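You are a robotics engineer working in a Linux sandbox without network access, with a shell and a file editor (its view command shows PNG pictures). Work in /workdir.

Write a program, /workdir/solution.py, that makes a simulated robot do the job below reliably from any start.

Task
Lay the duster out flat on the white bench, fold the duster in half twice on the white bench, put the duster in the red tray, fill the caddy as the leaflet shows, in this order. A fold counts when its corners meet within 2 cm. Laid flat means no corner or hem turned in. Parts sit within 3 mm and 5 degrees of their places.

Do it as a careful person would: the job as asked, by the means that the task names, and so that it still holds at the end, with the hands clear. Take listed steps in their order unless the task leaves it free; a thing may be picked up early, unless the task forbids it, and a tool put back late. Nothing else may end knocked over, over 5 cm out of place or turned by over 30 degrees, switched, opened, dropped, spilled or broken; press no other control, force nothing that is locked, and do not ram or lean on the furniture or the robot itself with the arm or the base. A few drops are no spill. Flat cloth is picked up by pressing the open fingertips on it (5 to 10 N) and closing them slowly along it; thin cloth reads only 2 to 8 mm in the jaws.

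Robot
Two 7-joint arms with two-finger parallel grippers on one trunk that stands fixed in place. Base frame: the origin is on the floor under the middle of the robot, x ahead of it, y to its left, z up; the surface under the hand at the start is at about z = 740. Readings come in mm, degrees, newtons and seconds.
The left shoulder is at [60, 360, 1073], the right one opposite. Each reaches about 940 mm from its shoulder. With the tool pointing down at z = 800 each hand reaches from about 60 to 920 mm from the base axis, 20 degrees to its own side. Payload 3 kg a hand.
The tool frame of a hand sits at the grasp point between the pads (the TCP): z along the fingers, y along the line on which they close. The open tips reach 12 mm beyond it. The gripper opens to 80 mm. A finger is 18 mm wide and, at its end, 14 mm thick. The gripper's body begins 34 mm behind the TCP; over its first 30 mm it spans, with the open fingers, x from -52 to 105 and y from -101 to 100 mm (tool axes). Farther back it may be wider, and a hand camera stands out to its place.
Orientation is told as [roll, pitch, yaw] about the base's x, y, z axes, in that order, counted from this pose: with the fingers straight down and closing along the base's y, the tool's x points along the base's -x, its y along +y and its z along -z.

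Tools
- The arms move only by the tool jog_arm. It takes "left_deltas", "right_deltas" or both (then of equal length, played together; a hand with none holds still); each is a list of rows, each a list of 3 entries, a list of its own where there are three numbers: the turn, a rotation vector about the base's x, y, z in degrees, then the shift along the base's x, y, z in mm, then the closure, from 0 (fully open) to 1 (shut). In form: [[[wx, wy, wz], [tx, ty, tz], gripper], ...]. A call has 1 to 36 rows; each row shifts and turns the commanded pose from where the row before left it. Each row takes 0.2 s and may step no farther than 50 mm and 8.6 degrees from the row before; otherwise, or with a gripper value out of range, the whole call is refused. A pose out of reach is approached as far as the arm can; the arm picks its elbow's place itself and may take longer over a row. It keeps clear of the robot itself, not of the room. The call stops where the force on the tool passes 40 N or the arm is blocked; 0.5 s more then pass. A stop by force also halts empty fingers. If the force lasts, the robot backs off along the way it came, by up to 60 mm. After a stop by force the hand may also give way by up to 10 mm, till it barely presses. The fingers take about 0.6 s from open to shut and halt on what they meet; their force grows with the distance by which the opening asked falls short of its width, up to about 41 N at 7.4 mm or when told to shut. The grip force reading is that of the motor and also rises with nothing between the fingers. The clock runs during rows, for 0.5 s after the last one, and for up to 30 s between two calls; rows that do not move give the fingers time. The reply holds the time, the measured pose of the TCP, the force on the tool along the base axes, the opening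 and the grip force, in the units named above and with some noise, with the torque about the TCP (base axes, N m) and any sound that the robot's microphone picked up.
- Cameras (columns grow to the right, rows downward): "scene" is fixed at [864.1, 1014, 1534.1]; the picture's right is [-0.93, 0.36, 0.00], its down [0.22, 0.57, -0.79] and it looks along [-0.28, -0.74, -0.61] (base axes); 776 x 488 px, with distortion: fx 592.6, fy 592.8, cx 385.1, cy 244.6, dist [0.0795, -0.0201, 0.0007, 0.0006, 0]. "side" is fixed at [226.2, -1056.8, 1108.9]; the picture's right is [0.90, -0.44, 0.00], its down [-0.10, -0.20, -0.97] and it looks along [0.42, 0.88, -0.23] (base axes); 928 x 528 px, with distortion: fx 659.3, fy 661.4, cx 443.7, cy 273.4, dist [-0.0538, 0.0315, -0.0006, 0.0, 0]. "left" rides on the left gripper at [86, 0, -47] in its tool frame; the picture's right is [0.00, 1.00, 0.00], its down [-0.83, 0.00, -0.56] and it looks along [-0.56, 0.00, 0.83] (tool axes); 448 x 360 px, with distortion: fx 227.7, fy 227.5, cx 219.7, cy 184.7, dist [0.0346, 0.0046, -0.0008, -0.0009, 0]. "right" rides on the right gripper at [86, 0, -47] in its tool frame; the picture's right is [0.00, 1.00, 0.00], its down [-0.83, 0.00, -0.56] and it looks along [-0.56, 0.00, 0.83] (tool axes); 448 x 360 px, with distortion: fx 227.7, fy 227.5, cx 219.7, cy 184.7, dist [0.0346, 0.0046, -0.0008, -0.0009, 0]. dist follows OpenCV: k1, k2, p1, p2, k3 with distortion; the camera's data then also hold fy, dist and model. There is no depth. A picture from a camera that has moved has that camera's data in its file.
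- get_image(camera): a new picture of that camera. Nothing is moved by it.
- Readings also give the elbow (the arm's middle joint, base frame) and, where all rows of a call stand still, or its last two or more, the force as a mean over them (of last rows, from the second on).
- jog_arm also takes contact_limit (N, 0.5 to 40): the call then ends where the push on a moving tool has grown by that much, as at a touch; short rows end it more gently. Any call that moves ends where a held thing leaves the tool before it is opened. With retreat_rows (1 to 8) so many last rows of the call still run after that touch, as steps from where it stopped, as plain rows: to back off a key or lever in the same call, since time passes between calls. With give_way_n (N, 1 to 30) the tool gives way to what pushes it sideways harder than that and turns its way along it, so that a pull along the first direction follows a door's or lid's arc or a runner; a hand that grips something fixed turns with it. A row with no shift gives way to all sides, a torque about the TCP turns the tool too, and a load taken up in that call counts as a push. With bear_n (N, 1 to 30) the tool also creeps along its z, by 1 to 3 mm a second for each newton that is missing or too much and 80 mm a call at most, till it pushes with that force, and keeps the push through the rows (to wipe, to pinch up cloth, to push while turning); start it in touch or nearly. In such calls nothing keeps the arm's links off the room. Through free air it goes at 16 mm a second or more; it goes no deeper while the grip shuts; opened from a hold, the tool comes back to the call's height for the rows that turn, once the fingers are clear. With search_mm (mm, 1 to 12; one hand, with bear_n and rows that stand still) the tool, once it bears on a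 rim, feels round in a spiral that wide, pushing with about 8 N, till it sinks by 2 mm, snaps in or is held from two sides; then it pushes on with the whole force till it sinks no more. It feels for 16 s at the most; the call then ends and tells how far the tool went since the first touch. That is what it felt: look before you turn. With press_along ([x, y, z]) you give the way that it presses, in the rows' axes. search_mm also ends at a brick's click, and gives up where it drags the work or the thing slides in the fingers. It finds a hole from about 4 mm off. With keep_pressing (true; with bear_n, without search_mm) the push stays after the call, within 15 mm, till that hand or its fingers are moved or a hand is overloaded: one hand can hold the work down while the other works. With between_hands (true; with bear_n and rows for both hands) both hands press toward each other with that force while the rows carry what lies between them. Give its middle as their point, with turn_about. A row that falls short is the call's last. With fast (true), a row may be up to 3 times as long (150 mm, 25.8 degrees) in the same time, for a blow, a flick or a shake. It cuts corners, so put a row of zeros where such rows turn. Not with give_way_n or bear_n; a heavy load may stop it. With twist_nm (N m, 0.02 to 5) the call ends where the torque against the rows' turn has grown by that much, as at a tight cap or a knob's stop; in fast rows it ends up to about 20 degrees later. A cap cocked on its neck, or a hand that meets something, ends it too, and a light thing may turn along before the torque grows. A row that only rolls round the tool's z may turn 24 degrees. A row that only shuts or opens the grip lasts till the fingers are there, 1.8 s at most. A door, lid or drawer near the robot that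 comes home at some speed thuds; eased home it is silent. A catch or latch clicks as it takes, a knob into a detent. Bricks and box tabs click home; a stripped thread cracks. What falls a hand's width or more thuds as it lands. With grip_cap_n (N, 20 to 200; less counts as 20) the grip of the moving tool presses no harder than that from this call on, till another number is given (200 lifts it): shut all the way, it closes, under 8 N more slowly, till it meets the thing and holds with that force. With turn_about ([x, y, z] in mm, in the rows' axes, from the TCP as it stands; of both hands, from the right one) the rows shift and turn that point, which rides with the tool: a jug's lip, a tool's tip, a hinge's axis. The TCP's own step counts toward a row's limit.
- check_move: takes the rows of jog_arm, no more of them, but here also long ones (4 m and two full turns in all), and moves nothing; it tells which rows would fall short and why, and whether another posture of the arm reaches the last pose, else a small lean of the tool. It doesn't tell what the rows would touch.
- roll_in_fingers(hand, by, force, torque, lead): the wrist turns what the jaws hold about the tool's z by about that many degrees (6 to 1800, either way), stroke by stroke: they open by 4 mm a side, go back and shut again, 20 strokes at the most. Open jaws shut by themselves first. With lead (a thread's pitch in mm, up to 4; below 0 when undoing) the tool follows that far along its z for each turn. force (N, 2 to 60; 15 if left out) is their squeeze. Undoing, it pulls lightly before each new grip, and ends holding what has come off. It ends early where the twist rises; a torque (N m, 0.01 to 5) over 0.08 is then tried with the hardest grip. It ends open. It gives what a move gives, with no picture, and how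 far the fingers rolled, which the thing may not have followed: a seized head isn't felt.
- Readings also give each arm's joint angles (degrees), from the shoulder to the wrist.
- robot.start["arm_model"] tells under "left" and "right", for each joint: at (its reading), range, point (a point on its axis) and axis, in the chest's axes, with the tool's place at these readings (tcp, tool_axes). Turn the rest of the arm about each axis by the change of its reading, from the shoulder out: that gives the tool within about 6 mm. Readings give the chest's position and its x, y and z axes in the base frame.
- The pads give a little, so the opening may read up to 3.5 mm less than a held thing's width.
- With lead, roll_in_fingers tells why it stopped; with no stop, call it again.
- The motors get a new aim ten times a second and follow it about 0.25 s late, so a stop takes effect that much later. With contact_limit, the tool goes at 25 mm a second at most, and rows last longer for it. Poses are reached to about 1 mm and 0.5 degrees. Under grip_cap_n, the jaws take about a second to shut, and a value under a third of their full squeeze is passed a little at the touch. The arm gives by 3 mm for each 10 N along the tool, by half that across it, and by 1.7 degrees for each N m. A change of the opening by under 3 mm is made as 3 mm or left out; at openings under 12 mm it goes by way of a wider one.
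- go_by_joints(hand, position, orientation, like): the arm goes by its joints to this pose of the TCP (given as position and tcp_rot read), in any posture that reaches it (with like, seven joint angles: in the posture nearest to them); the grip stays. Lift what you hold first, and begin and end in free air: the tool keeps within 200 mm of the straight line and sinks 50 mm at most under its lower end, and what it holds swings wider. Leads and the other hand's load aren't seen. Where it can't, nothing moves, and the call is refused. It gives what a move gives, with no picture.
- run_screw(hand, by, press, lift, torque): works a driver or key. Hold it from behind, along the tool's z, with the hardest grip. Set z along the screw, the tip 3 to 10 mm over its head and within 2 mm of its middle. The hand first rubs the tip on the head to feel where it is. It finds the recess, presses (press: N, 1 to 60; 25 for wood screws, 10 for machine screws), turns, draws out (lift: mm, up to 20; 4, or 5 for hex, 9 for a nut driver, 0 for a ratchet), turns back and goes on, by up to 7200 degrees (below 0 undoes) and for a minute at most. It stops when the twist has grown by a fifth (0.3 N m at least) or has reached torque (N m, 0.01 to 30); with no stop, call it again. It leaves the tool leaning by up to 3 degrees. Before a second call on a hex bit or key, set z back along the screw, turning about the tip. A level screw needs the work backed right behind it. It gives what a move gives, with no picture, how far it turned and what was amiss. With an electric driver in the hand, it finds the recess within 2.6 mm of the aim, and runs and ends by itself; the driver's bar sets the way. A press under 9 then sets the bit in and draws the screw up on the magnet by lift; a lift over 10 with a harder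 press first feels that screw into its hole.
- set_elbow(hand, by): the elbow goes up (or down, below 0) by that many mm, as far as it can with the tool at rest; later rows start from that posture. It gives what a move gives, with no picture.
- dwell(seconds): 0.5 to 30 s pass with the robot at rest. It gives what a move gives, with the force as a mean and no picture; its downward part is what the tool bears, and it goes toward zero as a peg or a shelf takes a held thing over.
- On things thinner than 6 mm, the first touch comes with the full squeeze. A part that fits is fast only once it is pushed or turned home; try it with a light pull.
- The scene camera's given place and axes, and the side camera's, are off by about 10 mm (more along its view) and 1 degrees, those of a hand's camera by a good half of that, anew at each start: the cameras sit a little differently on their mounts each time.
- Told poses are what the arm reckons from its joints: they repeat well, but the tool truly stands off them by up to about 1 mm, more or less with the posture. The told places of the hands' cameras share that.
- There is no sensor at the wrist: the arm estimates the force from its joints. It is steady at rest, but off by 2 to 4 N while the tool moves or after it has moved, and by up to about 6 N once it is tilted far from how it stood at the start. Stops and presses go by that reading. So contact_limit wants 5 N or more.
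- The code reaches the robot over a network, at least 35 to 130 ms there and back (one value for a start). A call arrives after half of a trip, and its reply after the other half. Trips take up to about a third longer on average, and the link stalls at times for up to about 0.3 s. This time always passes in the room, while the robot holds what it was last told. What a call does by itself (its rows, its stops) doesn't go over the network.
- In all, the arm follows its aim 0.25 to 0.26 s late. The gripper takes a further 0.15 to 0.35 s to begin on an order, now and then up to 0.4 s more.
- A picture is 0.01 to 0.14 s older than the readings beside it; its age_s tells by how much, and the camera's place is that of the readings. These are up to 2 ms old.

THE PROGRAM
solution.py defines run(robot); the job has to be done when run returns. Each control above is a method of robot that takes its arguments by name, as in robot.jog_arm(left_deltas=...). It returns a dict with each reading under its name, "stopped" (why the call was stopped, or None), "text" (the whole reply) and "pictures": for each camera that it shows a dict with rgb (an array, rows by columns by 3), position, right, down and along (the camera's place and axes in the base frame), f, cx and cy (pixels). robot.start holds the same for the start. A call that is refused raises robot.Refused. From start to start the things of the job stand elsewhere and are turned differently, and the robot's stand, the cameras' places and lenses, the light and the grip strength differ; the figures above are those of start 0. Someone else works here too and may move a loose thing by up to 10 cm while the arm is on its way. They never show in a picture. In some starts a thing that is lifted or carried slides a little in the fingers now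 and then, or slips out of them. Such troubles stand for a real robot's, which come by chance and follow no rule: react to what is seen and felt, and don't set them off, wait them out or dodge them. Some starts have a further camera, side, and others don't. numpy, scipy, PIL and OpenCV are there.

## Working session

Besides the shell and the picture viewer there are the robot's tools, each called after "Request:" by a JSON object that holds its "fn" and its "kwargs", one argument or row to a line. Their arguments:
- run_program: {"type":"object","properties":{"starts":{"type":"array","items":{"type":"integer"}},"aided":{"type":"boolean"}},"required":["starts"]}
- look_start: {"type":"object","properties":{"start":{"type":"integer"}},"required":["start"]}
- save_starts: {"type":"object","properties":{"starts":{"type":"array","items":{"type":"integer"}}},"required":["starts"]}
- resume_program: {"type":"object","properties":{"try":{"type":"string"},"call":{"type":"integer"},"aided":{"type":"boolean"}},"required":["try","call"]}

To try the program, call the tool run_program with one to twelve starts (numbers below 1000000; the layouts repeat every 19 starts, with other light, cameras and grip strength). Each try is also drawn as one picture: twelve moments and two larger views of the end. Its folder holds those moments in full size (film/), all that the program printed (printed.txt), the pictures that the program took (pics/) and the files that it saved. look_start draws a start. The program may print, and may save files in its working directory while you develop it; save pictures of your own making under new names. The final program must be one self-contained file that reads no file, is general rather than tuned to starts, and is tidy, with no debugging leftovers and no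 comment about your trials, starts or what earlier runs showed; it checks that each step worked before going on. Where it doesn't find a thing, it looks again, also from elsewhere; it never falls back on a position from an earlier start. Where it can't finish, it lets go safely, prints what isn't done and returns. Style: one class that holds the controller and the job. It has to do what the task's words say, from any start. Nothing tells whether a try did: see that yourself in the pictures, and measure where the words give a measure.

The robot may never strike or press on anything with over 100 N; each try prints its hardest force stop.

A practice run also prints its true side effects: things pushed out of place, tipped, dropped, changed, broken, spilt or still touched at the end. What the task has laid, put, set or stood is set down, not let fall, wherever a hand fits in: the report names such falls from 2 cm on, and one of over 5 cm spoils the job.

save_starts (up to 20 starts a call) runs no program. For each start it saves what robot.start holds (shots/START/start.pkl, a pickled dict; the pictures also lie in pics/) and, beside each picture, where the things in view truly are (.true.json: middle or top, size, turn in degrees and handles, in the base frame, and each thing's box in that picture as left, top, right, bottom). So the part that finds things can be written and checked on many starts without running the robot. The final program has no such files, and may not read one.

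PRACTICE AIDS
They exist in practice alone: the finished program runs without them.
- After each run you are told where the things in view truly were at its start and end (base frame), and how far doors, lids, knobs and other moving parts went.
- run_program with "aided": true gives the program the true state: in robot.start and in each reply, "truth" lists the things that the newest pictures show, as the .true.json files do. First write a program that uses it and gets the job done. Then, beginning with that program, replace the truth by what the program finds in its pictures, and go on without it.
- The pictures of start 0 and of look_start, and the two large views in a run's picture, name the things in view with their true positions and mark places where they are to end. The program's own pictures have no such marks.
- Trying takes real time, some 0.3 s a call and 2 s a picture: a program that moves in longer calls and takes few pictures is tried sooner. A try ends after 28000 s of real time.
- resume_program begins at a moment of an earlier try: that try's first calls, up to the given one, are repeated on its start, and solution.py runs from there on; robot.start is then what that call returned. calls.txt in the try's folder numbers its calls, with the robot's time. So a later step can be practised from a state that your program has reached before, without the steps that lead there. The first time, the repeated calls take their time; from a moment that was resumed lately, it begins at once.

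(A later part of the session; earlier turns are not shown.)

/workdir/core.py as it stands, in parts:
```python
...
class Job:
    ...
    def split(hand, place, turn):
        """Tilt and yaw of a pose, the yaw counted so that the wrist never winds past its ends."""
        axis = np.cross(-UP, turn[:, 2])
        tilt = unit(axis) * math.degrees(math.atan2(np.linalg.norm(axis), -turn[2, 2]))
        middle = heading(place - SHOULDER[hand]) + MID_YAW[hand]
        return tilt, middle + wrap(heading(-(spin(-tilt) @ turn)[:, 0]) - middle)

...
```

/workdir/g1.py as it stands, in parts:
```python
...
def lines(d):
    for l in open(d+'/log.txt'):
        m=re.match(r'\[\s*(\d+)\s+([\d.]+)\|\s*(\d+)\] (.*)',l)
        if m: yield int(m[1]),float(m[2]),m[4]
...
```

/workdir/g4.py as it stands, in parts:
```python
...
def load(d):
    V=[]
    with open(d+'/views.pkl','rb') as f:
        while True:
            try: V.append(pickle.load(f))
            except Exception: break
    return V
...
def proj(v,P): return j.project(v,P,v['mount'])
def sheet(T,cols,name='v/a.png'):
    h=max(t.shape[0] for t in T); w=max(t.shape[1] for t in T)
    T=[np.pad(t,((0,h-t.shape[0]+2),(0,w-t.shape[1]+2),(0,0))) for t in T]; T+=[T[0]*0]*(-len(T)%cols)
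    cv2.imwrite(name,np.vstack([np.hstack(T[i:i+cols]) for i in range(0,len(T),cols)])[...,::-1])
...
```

```bash
cd /workdir && cat g4.py g8.py m8.py; for s in 152 153 155 158 160 161 162 169 170; do echo "== $s"; grep -E "TRUE|draw_in|slew|VERDICT 2|in tray" runs/051_start$s/log.txt | awk '/VERDICT 2 0.0 True/{p=1} p{print} /VERDICT 2 4/{p=0}' | cut -c1-150 | grep -v VERD; done; for s in 152 161 162 170; do tail -1 runs/051_start$s/log.txt | cut -c1-60; done
```

```text
import sys,glob,pickle,numpy as np,cv2
import core
def load(d):
    V=[]
    with open(d+'/views.pkl','rb') as f:
        while True:
            try: V.append(pickle.load(f))
            except Exception: break
    return V
class J(core.Job):
    def __init__(s): s.mount={h:np.zeros(6) for h in core.HANDS}
j=J()
def proj(v,P): return j.project(v,P,v['mount'])
def sheet(T,cols,name='v/a.png'):
    h=max(t.shape[0] for t in T); w=max(t.shape[1] for t in T)
    T=[np.pad(t,((0,h-t.shape[0]+2),(0,w-t.shape[1]+2),(0,0))) for t in T]; T+=[T[0]*0]*(-len(T)%cols)
    cv2.imwrite(name,np.vstack([np.hstack(T[i:i+cols]) for i in range(0,len(T),cols)])[...,::-1])
if __name__=='__main__':
    T=[]
    for d in sorted(glob.glob('runs/%s_*'%sys.argv[1])):
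        for v in load(d):
            if v['last']==sys.argv[2]:
                c=np.array(v['truth']['duster']['own_corners'],float); p=proj(v,c); m=p.mean(0).astype(int)
                im=np.pad(v['rgb'],((100,100),(100,100),(0,0)))[m[1]+40:m[1]+160,m[0]+10:m[0]+190]
                im=cv2.resize(im,None,fx=2.6,fy=2.6,interpolation=cv2.INTER_CUBIC)
                for q in p: cv2.circle(im,tuple(((q-m+(90,60))*2.6).astype(int)),2,(255,0,0),-1)
                cv2.putText(im,'%s %d e%.0f'%(d[14:],v['n'],np.linalg.norm(c[:,None,:2]-c[:,:2],axis=2).max()),(3,14),0,0.5,(0,0,255),1)
                T.append(im)
    sheet(T,4)
import sys,ast,re
from g4 import *
from g1 import lines
def rect(v,cx,cy,w=560,h=560,s=0.5,z=742):
    u,r=np.meshgrid(np.arange(int(w*s)),np.arange(int(h*s)))
    P=np.stack([cx+h/2-r/s,cy+w/2-u/s,np.full(u.shape,z)],-1)
    im=cv2.remap(v['rgb'],proj(v,P).astype(np.float32),None,cv2.INTER_CUBIC)
    f=lambda p:(int((cy+w/2-p[1])*s),int((cx+h/2-p[0])*s))
    return im,f
if __name__=='__main__':
    T=[]
    for a in sys.argv[3:]:
        st,lo,hi=a.split(':'); d='runs/%s_start%s'%(sys.argv[1],st); V={v['n']:v for v in load(d)}; L=list(lines(d))
        for i,(n,t,s) in enumerate(L):
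            if s.startswith('TRUE') and int(lo)<=t<=int(hi) and n in V:
                c=np.array(ast.literal_eval(s[5:s.index(' top')]),float); m=(c.max(0)+c.min(0))/2
                im,f=rect(V[n],m[0],m[1],480,480,0.47)
                for p in c: cv2.circle(im,f(p),2,(255,0,0),-1)
                lab=''
                for _,_,x in L[i+1:]:
                    if x.startswith('TRUE'): break
                    if x.startswith('DO'):
                        lab+=x.split()[1]+' '+x.split()[-1]
                        for e in ast.literal_eval(x[x.index('['):x.index(' lean')]): cv2.circle(im,f(e[0]),5,(0,0,255),1)
                    if x.startswith('draw_out'): lab+='D'; cv2.circle(im,f([float(q) for q in re.findall(r'-?[\d.]+',x)]),5,(0,0,255),1)
                    if x.startswith('smooth'): lab+='s'
                    if x.startswith('FOLDING'): lab+='FOLD'
                    if x.startswith('pinched'): lab+=' '+'/'.join(re.findall(r': ([\d.]+)',x))
                cv2.putText(im,'%s %d %s'%(st,t,lab),(2,11),0,0.4,(255,0,0),1); T.append(im)
    sheet(T,int(sys.argv[2]))
from g4 import *
import collections
T=[]; C=collections.Counter()
for d in sorted(glob.glob('runs/049_*')):
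    for v in load(d):
        C[str(v['last'])[:12]]+=1
        if v['last'] and str(v['last']) not in ('pinched','placed'):
            c=np.array(v['truth']['duster']['own_corners'],float); p=proj(v,c); ok=(abs(p[:,0]-220)<120)&(abs(p[:,1]-140)<100)
            if not ok.any(): continue
            m=p[ok].mean(0).astype(int)
            im=np.pad(v['rgb'],((100,100),(100,100),(0,0)))[m[1]+100-45:m[1]+100+35,m[0]+100-60:m[0]+100+60]
            im=cv2.resize(im,None,fx=2.1,fy=2.1,interpolation=cv2.INTER_CUBIC)
            for q in p[ok]: cv2.circle(im,tuple(((q-m+(60,45))*2.1).astype(int)),2,(255,0,0),-1)
            e=np.linalg.norm(c[ok][:,None,:2]-c[ok][:,:2],axis=2).max()
            cv2.putText(im,'%s %s e%.0f'%(d[14:],v['last'],e),(3,12),0,0.45,(0,0,255),1); T.append((ok.sum(),im))
print(C,len(T)); T=[im for k,im in sorted(T,key=lambda x:-x[0])]; sheet(T[:42],6)
== 152
[185 314.2|1709] slew left [ 426. -133.    0.] [ 447. -160.    0.] -9
[202 343.1|1868] TRUE [[363, -74, 741], [366, -81, 743], [360, -78, 745], [369, -85, 755]] top 768.0 open 0.26
[202 343.1|1868] draw_in [ 526. -244.    0.]
[213 363.8|1984] TRUE [[597, -289, 745], [597, -299, 747], [597, -309, 752], [608, -318, 758]] top 778.0 open 0.27
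[213 363.8|1984] in tray 101
== 153
[220 393.2|1931] slew left [ 439. -179.    0.] [ 470. -261.    0.] -8
[237 424.0|2089] TRUE [[397, -180, 743], [396, -173, 741], [394, -172, 751], [389, -176, 753]] top 762.0 open 0.26
[237 424.0|2089] draw_in [ 552. -346.    0.]
[248 445.1|2188] TRUE [[661, -381, 751], [662, -376, 752], [666, -382, 762], [657, -381, 763]] top 774.0 open 0.26
[248 445.1|2188] in tray 115
[248 445.1|2188] slew right [ 718. -478.    0.] [ 702. -495.    0.] 13
[255 457.5|2223] TRUE [[645, -392, 750], [662, -376, 750], [630, -411, 760], [623, -410, 758]] top 765.0 open 0.29
[255 457.5|2223] in tray 115
[255 457.5|2223] slew right [ 708. -484.    0.] [ 702. -495.    0.] 5
[262 469.8|2257] TRUE [[644, -395, 750], [662, -376, 748], [619, -425, 754], [622, -413, 754]] top 772.0 open 0.29
[262 469.8|2257] in tray 114
== 155
[339 622.4|2845] slew left [ 453. -175.    0.] [ 471. -260.    0.] -5
[357 655.5|2964] TRUE [[392, -178, 742], [394, -175, 750], [396, -172, 753], [397, -173, 741]] top 757.0 open 0.26
[357 655.5|2964] draw_in [ 552. -344.    0.]
[368 676.8|3051] TRUE [[656, -379, 747], [658, -380, 755], [662, -379, 758], [661, -375, 745]] top 761.0 open 0.26
[368 676.8|3051] in tray 116
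[368 676.8|3051] slew right [ 720. -477.    0.] [ 704. -492.    0.] 14
[375 688.5|3078] TRUE [[652, -382, 749], [639, -395, 754], [630, -407, 760], [661, -376, 745]] top 769.0 open 0.27
[375 688.5|3078] in tray 112
== 158
[457 770.5|3331] slew left [ 451. -140.    0.] [ 472. -211.    0.] -4
[475 804.2|3436] TRUE [[389, -126, 741], [395, -134, 748], [390, -121, 748], [385, -130, 741]] top 758.0 open 0.28
[475 804.2|3436] draw_in [ 554. -293.    0.]
[486 826.5|3518] TRUE [[617, -350, 745], [633, -366, 753], [626, -355, 754], [617, -356, 747]] top 764.0 open 0.26
[486 826.5|3518] in tray 91
== 160
[374 635.5|2734] slew right [496. -94.   0.] [ 521. -160.    0.] -4
[391 663.9|2787] TRUE [[442, -86, 743], [440, -81, 746], [441, -76, 755], [445, -75, 741]] top 764.0 open 0.26
[391 663.9|2787] draw_in [ 601. -244.    0.]
[403 686.0|2883] TRUE [[686, -302, 747], [684, -301, 752], [689, -300, 761], [691, -290, 745]] top 772.0 open 0.26
[403 686.0|2883] in tray 101
== 161
[327 546.5|2451] slew left [ 396. -173.    0.] [ 414. -260.    0.] -1
[346 580.8|2592] TRUE [[340, -175, 743], [345, -190, 751], [341, -176, 760], [337, -176, 741]] top 761.0 open 0.26
[346 580.8|2592] draw_in [ 496. -343.    0.]
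[358 602.8|2677] TRUE [[587, -390, 747], [592, -405, 757], [590, -397, 765], [585, -388, 745]] top 766.0 open 0.26
[358 602.8|2677] in tray 103
== 162
[311 571.4|2526] slew right [495. -96.   0.] [ 520. -261.    0.] -3
[327 600.9|2593] TRUE [[440, -181, 743], [442, -177, 741], [446, -171, 755], [443, -176, 757]] top 757.0 open 0.27
[327 600.9|2593] draw_in [ 605. -341.    0.]
[338 622.1|2673] TRUE [[669, -411, 748], [670, -407, 745], [678, -412, 762], [673, -414, 763]] top 763.0 open 0.26
[338 622.1|2673] in tray 86
== 169
[365 624.0|2940] slew left [ 399. -215.    0.] [ 417. -260.    0.] -3
[382 652.0|3071] TRUE [[348, -176, 743], [341, -181, 763], [352, -170, 746], [344, -177, 741]] top 764.0 open 0.26
[382 652.0|3071] draw_in [ 498. -342.    0.]
[394 673.2|3162] TRUE [[604, -377, 747], [596, -381, 767], [604, -375, 759], [601, -375, 745]] top 767.0 open 0.26
[394 673.2|3162] in tray 119
[394 673.2|3162] slew right [ 659. -470.    0.] [ 651. -493.    0.] 11
[401 684.6|3192] TRUE [[587, -397, 747], [570, -409, 761], [580, -406, 749], [601, -376, 745]] top 772.0 open 0.28
[401 684.6|3192] in tray 112
== 170
[317 538.0|2398] slew right [503. -98.   0.] [ 520. -262.    0.] -3
[334 571.9|2478] TRUE [[440, -176, 745], [437, -183, 744], [438, -176, 741], [448, -176, 753]] top 763.0 open 0.27
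[334 571.9|2478] draw_in [ 604. -345.    0.]
[345 593.5|2592] TRUE [[667, -413, 749], [663, -417, 748], [664, -410, 745], [672, -412, 756]] top 776.0 open 0.24
[345 593.5|2592] in tray 89
[465 824.8|3702] END TimeUp()
[654 1180.2|3566] END ok
[478 861.0|3071] END ok
[541 939.4|3169] END ok
```

```bash
cd /workdir && python3 g8.py 051 6 152:340:365 153:420:446 155:650:677 158:800:827 160:660:687 161:578:603 162:598:623 169:650:674 170:570:594 && cp v/a.png v/b.png && cat > m9.py <<'EOF'
from g4 import *
T=[]
for d in sorted(glob.glob('runs/%s_*'%sys.argv[1])):
    for v in load(d):
        if isinstance(v['last'],tuple) and v['last'][0].split()[0] in sys.argv[2].split(','):
            tag,corner,out=v['last']
            c=np.array(v['truth']['duster']['own_corners'],float); p=proj(v,c); ok=np.linalg.norm((c-corner)[:,:2],axis=1)<90
            m=proj(v,np.r_[corner[:2],748]).astype(int)
            im=np.pad(v['rgb'],((100,100),(100,100),(0,0)))[m[1]+100-55:m[1]+100+30,m[0]+100-60:m[0]+100+60]
            im=cv2.resize(im,None,fx=2.1,fy=2.1,interpolation=cv2.INTER_CUBIC)
            for q in p[ok]: cv2.circle(im,tuple(((q-m+(60,55))*2.1).astype(int)),2,(255,0,0),-1)
            e=np.linalg.norm(c[ok][:,None,:2]-c[ok][:,:2],axis=2).max() if ok.any() else -1
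            cv2.putText(im,'%s %s %d e%.0f'%(d[14:],tag,out,e),(3,12),0,0.45,(0,0,255),1); T.append(im)
sheet(T,6)
EOF
python3 m9.py 051 packet,tray; grep -h slanted runs/051_*/log.txt | awk '{print $(NF-6),$(NF-5),$(NF-4),$(NF-3)}' | sed 's/\[.*//' | sort | uniq -c | sort -rn | head -20
```

```text
     12 half near left 135
      9 tray right 135 
      7 slanted packet left 135
      7 half far left 45
      5 half far left 70
      3 packet left 135 
      1 near left 135 
      1 far left 45 
```

View /workdir/v/b.png

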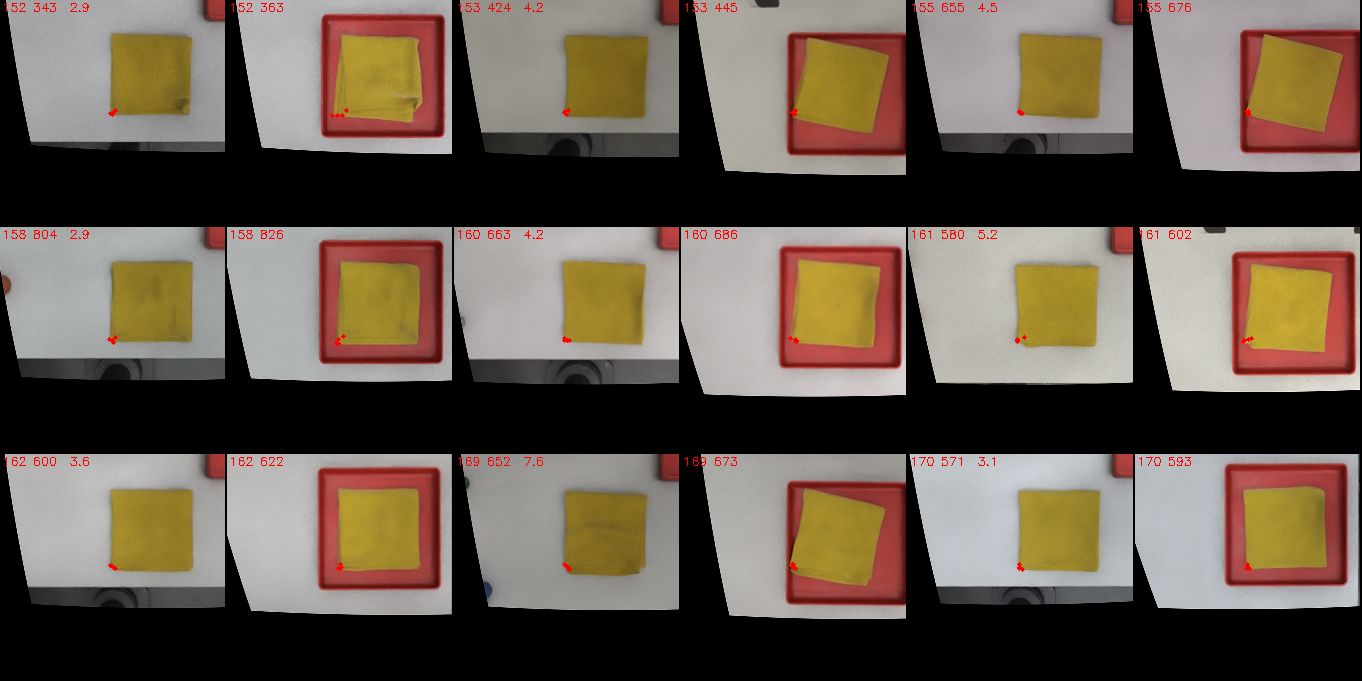

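View /workdir/v/a.png

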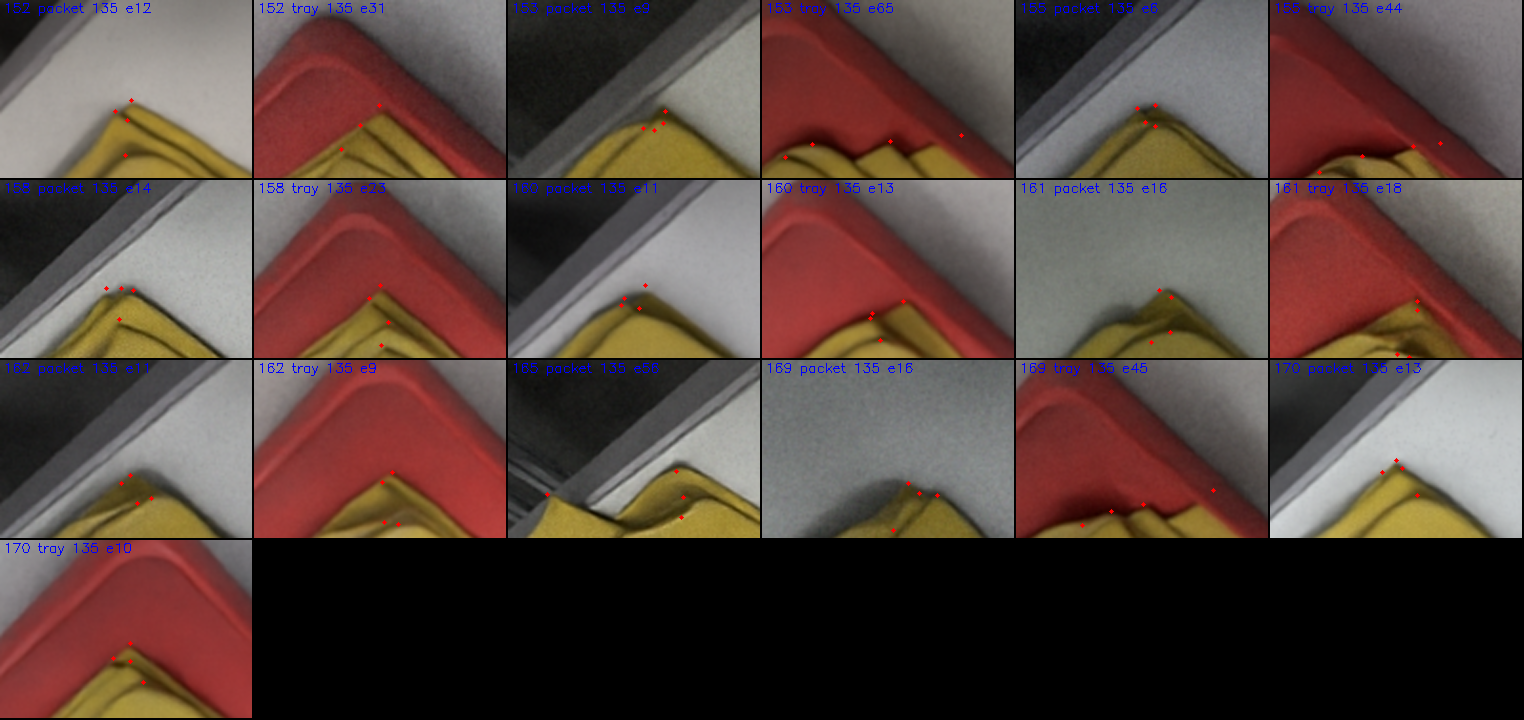

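```bash
cd /workdir && python3 g8.py 051 6 168:370:395 168:625:643 168:812:831 153:845:862 153:265:288 152:230:251 157:875:924 158:198:253 160:195:249 169:196:255 165:230:293 165:545:601 && cat > m10.py <<'EOF'
import glob,re,ast,numpy as np
from g1 import lines
for d in sorted(glob.glob('runs/04[3-9]_*')+glob.glob('runs/05*')):
    try: L=list(lines(d))
    except Exception: continue
    singles=[]; true=None
    for i,(n,t,s) in enumerate(L):
        if s.startswith('TRUE'): true=np.array(ast.literal_eval(s[5:s.index(' top')]),float)
        if s.startswith('FOLDING 0'):
            p=next((x for _,_,x in L[i:i+14] if x.startswith('pinched')),None)
            if p: singles+=[float(x) for x in re.findall(r': ([\d.]+)',p) if float(x)>1]
        if s.startswith('draw_in'):
            p=next((x for _,_,x in L[i:i+14] if x.startswith('pinched')),''); pr=[x for _,_,x in L[i:i+8] if x.startswith('press')]
            after=next((np.array(ast.literal_eval(x[5:x.index(' top')]),float) for _,_,x in L[i:] if x.startswith('TRUE')),None)
            e=lambda c,k: round(np.linalg.norm(c[:,None,:k]-c[:,:k],axis=2).max())
            if after is not None: print(d[5:],'w',re.findall(r': ([\d.]+)',p),'single',np.round(np.median(singles),1) if singles else '', e(true,2),'->',e(after,2),'3D',e(true,3),'->',e(after,3),pr[-1][6:] if pr else '',next((x for _,_,x in L[i:] if x.startswith('in tray')),''))
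EOF
python3 m10.py; grep -A3 "slew" runs/051_start168/log.txt runs/051_start153/log.txt runs/051_start161/log.txt runs/051_start170/log.txt -h | grep -E "slew|press|STOP|SHORT" | cut -c1-120; sed -n '/def slide_tray/,/^    def [a-z_]*(self/p' src/d_survey.py
```

```text
047_start71 w ['4.9'] single  25 -> 23 3D 26 -> 28 {'right': (755.3, -0.6)} 
048_start105 w ['4.5'] single 2.4 8 -> 8 3D 15 -> 15 {'right': (755.4, -2.2)} 
048_start106 w ['4.7'] single 1.9 27 -> 24 3D 32 -> 31 {'right': (755.2, -1.0)} 
048_start110 w ['6.3'] single 1.9 12 -> 13 3D 13 -> 13 {'right': (755.1, 0.5)} 
048_start95 w ['3.6'] single 2.3 9 -> 7 3D 17 -> 16 {'right': (755.1, -1.4)} 
048_start98 w ['5.0'] single 2.2 6 -> 10 3D 11 -> 11 {'right': (755.6, -0.8)} 
049_start126 w ['4.1'] single 2.2 15 -> 20 3D 20 -> 25 {'right': (755.1, 0.7)} in tray 90
050_start133 w ['6.8'] single 2.2 9 -> 8 3D 17 -> 17 {'right': (754.9, -2.2)} in tray 113
050_start135 w ['6.0'] single 1.8 15 -> 11 3D 17 -> 14 {'right': (755.9, -2.1)} in tray 119
050_start141 w ['3.4'] single 2.2 5 -> 5 3D 13 -> 16 {'right': (755.2, -1.3)} in tray 98
050_start143 w ['3.5'] single 2.0 15 -> 16 3D 15 -> 16 {'right': (755.4, -0.8)} in tray 101
050_start151 w ['3.1'] single 2.4 19 -> 17 3D 20 -> 21 {'right': (755.4, -2.2)} in tray 108
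051_start152 w ['2.9'] single 2.3 13 -> 31 3D 19 -> 34 {'right': (755.3, -0.4)} in tray 101
051_start153 w ['4.2'] single 2.0 9 -> 9 3D 14 -> 13 {'right': (755.3, -2.3)} in tray 115
051_start155 w ['4.5'] single 1.9 7 -> 6 3D 13 -> 14 {'right': (755.6, -1.5)} in tray 116
051_start158 w ['2.9'] single 2.4 14 -> 23 3D 14 -> 24 {'right': (756.0, 0.6)} in tray 91
051_start160 w ['4.2'] single 1.9 11 -> 13 3D 16 -> 19 {'right': (755.6, -1.6)} in tray 101
051_start161 w ['5.2'] single 2.3 16 -> 18 3D 19 -> 22 {'right': (755.0, 0.6)} in tray 103
051_start162 w ['3.6'] single 2.0 12 -> 9 3D 17 -> 20 {'right': (755.4, -0.9)} in tray 86
051_start169 w ['7.6'] single 2.1 16 -> 10 3D 23 -> 23 {'right': (755.0, 0.5)} in tray 119
051_start170 w ['3.1'] single 2.4 13 -> 10 3D 16 -> 14 {'right': (755.8, -0.7)} in tray 89
[204 374.9|1892] slew left [ 482. -226.    0.] [ 545. -137.    0.] -90
[206 379.9|1904] press {'left': (754.2, -2.6)}
[207 381.3|1911] press {'left': (754.1, -0.3)}
[347 630.5|2921] slew left [ 468. -238.    0.] [ 545. -137.    0.] -93
[349 635.6|2929] press {'left': (754.0, -1.6)}
[450 818.6|3494] slew left [ 477. -206.    0.] [ 545. -137.    0.] -91
[452 823.8|3501] press {'left': (754.3, -1.0)}
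[110 193.9|1084] slew right [ 520. -293.    0.] [ 511. -314.    0.] 3
[112 198.9|1096] press {'right': (753.7, -3.3)}
[113 200.1|1101] press {'right': (753.8, -5.9)}
[114 201.2|1106] press {'right': (753.5, 6.8)}
[154 269.7|1417] slew left [ 464. -238.    0.] [ 543. -169.    0.] -93
[156 274.9|1429] press {'left': (754.0, -2.4)}
[220 393.2|1931] slew left [ 439. -179.    0.] [ 470. -261.    0.] -8
[222 397.5|1942] press {'left': (755.7, 3.1)}
[223 398.7|1948] press {'left': (755.9, -0.3)}
[248 445.1|2188] slew right [ 718. -478.    0.] [ 702. -495.    0.] 13
[250 450.1|2200] press {'right': (759.9, 0.1)}
[255 457.5|2223] slew right [ 708. -484.    0.] [ 702. -495.    0.] 5
[257 463.0|2233] press {'right': (760.3, 1.4)}
[462 850.1|3592] slew left [ 453. -262.    0.] [ 543. -169.    0.] -93
[464 855.1|3600] press {'left': (754.0, -2.4)}
[261 451.6|2033] slew left [ 399. -246.    0.] [ 488. -169.    0.] -96
[263 457.8|2043] press {'left': (753.8, -2.3)}
[327 546.5|2451] slew left [ 396. -173.    0.] [ 414. -260.    0.] -1
[329 551.9|2460] press {'left': (756.1, 3.4)}
[330 553.1|2465] press {'left': (756.2, 0.1)}
[267 469.6|2076] slew right [ 528. -198.    0.] [594. -89.   0.] -90
[269 475.6|2085] press {'right': (754.6, -5.7)}
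[270 476.7|2090] press {'right': (754.2, 21.0)}
[271 477.9|2095] press {'right': (754.4, 1.4)}
[317 538.0|2398] slew right [503. -98.   0.] [ 520. -262.    0.] -3
[319 543.0|2412] press {'right': (756.2, 5.1)}
[320 544.1|2418] press {'right': (756.4, 1.2)}
    def slide_tray(self, goal):
        """Takes the tray by its rim, away from the duster, and slides it to `goal`, in stages if no one hold reaches."""
        for _ in range(6):
            tray, view = self.see_tray()
            if gap(tray, goal) < 16:
                return
            holds, duster = [], self.patch(view, self.yellow, 14.0)
            for side in range(0, 360, 90):
                outward = ray(tray[2] + side)
                place = at(tray, BENCH + 23) + outward * 121
                turn = facing(self.out_for('right', place, outward))
                for share in np.arange(1, 0.2, -0.1):
                    travel = at(goal[:2] - tray[:2], 0) * share
                    if all(300 < gap(p, SHOULDER['right']) < 778 for p in (place, place + travel)):
                        crowded = 0 if duster is None else max(0.0, self.depth_in(duster, place) + 30) / 12
                        holds.append((share + 0.2 * abs(unit(travel) @ outward) - crowded, place, turn, travel))
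                        break
            for _, place, turn, travel in sorted(holds, key=lambda hold: -hold[0]):
                down = [(at(place, 900), turn, 0.72), (at(place, BENCH + 46),)]
                along = [(place + travel + UP,)]
                if not self.reachable({'right': down + along}):
                    continue
                if self.move({'right': down}) and self.move({'right': (place,)}, 6, contact_limit=8):
                    self.jaws({'right': 0})
                    if 1.5 < self.width('right') < 9:
                        self.tray_home = tray if self.tray_home is None else self.tray_home
                        self.move({'right': along}, 30)
                        self.things['tray'] = TRAY, tray + at(self.place('right') - place, 0)
                    self.jaws({'right': 20})
                self.shift({'right': 60 * UP})
                break
        raise GiveUp('the tray could not be slid to its place')
```

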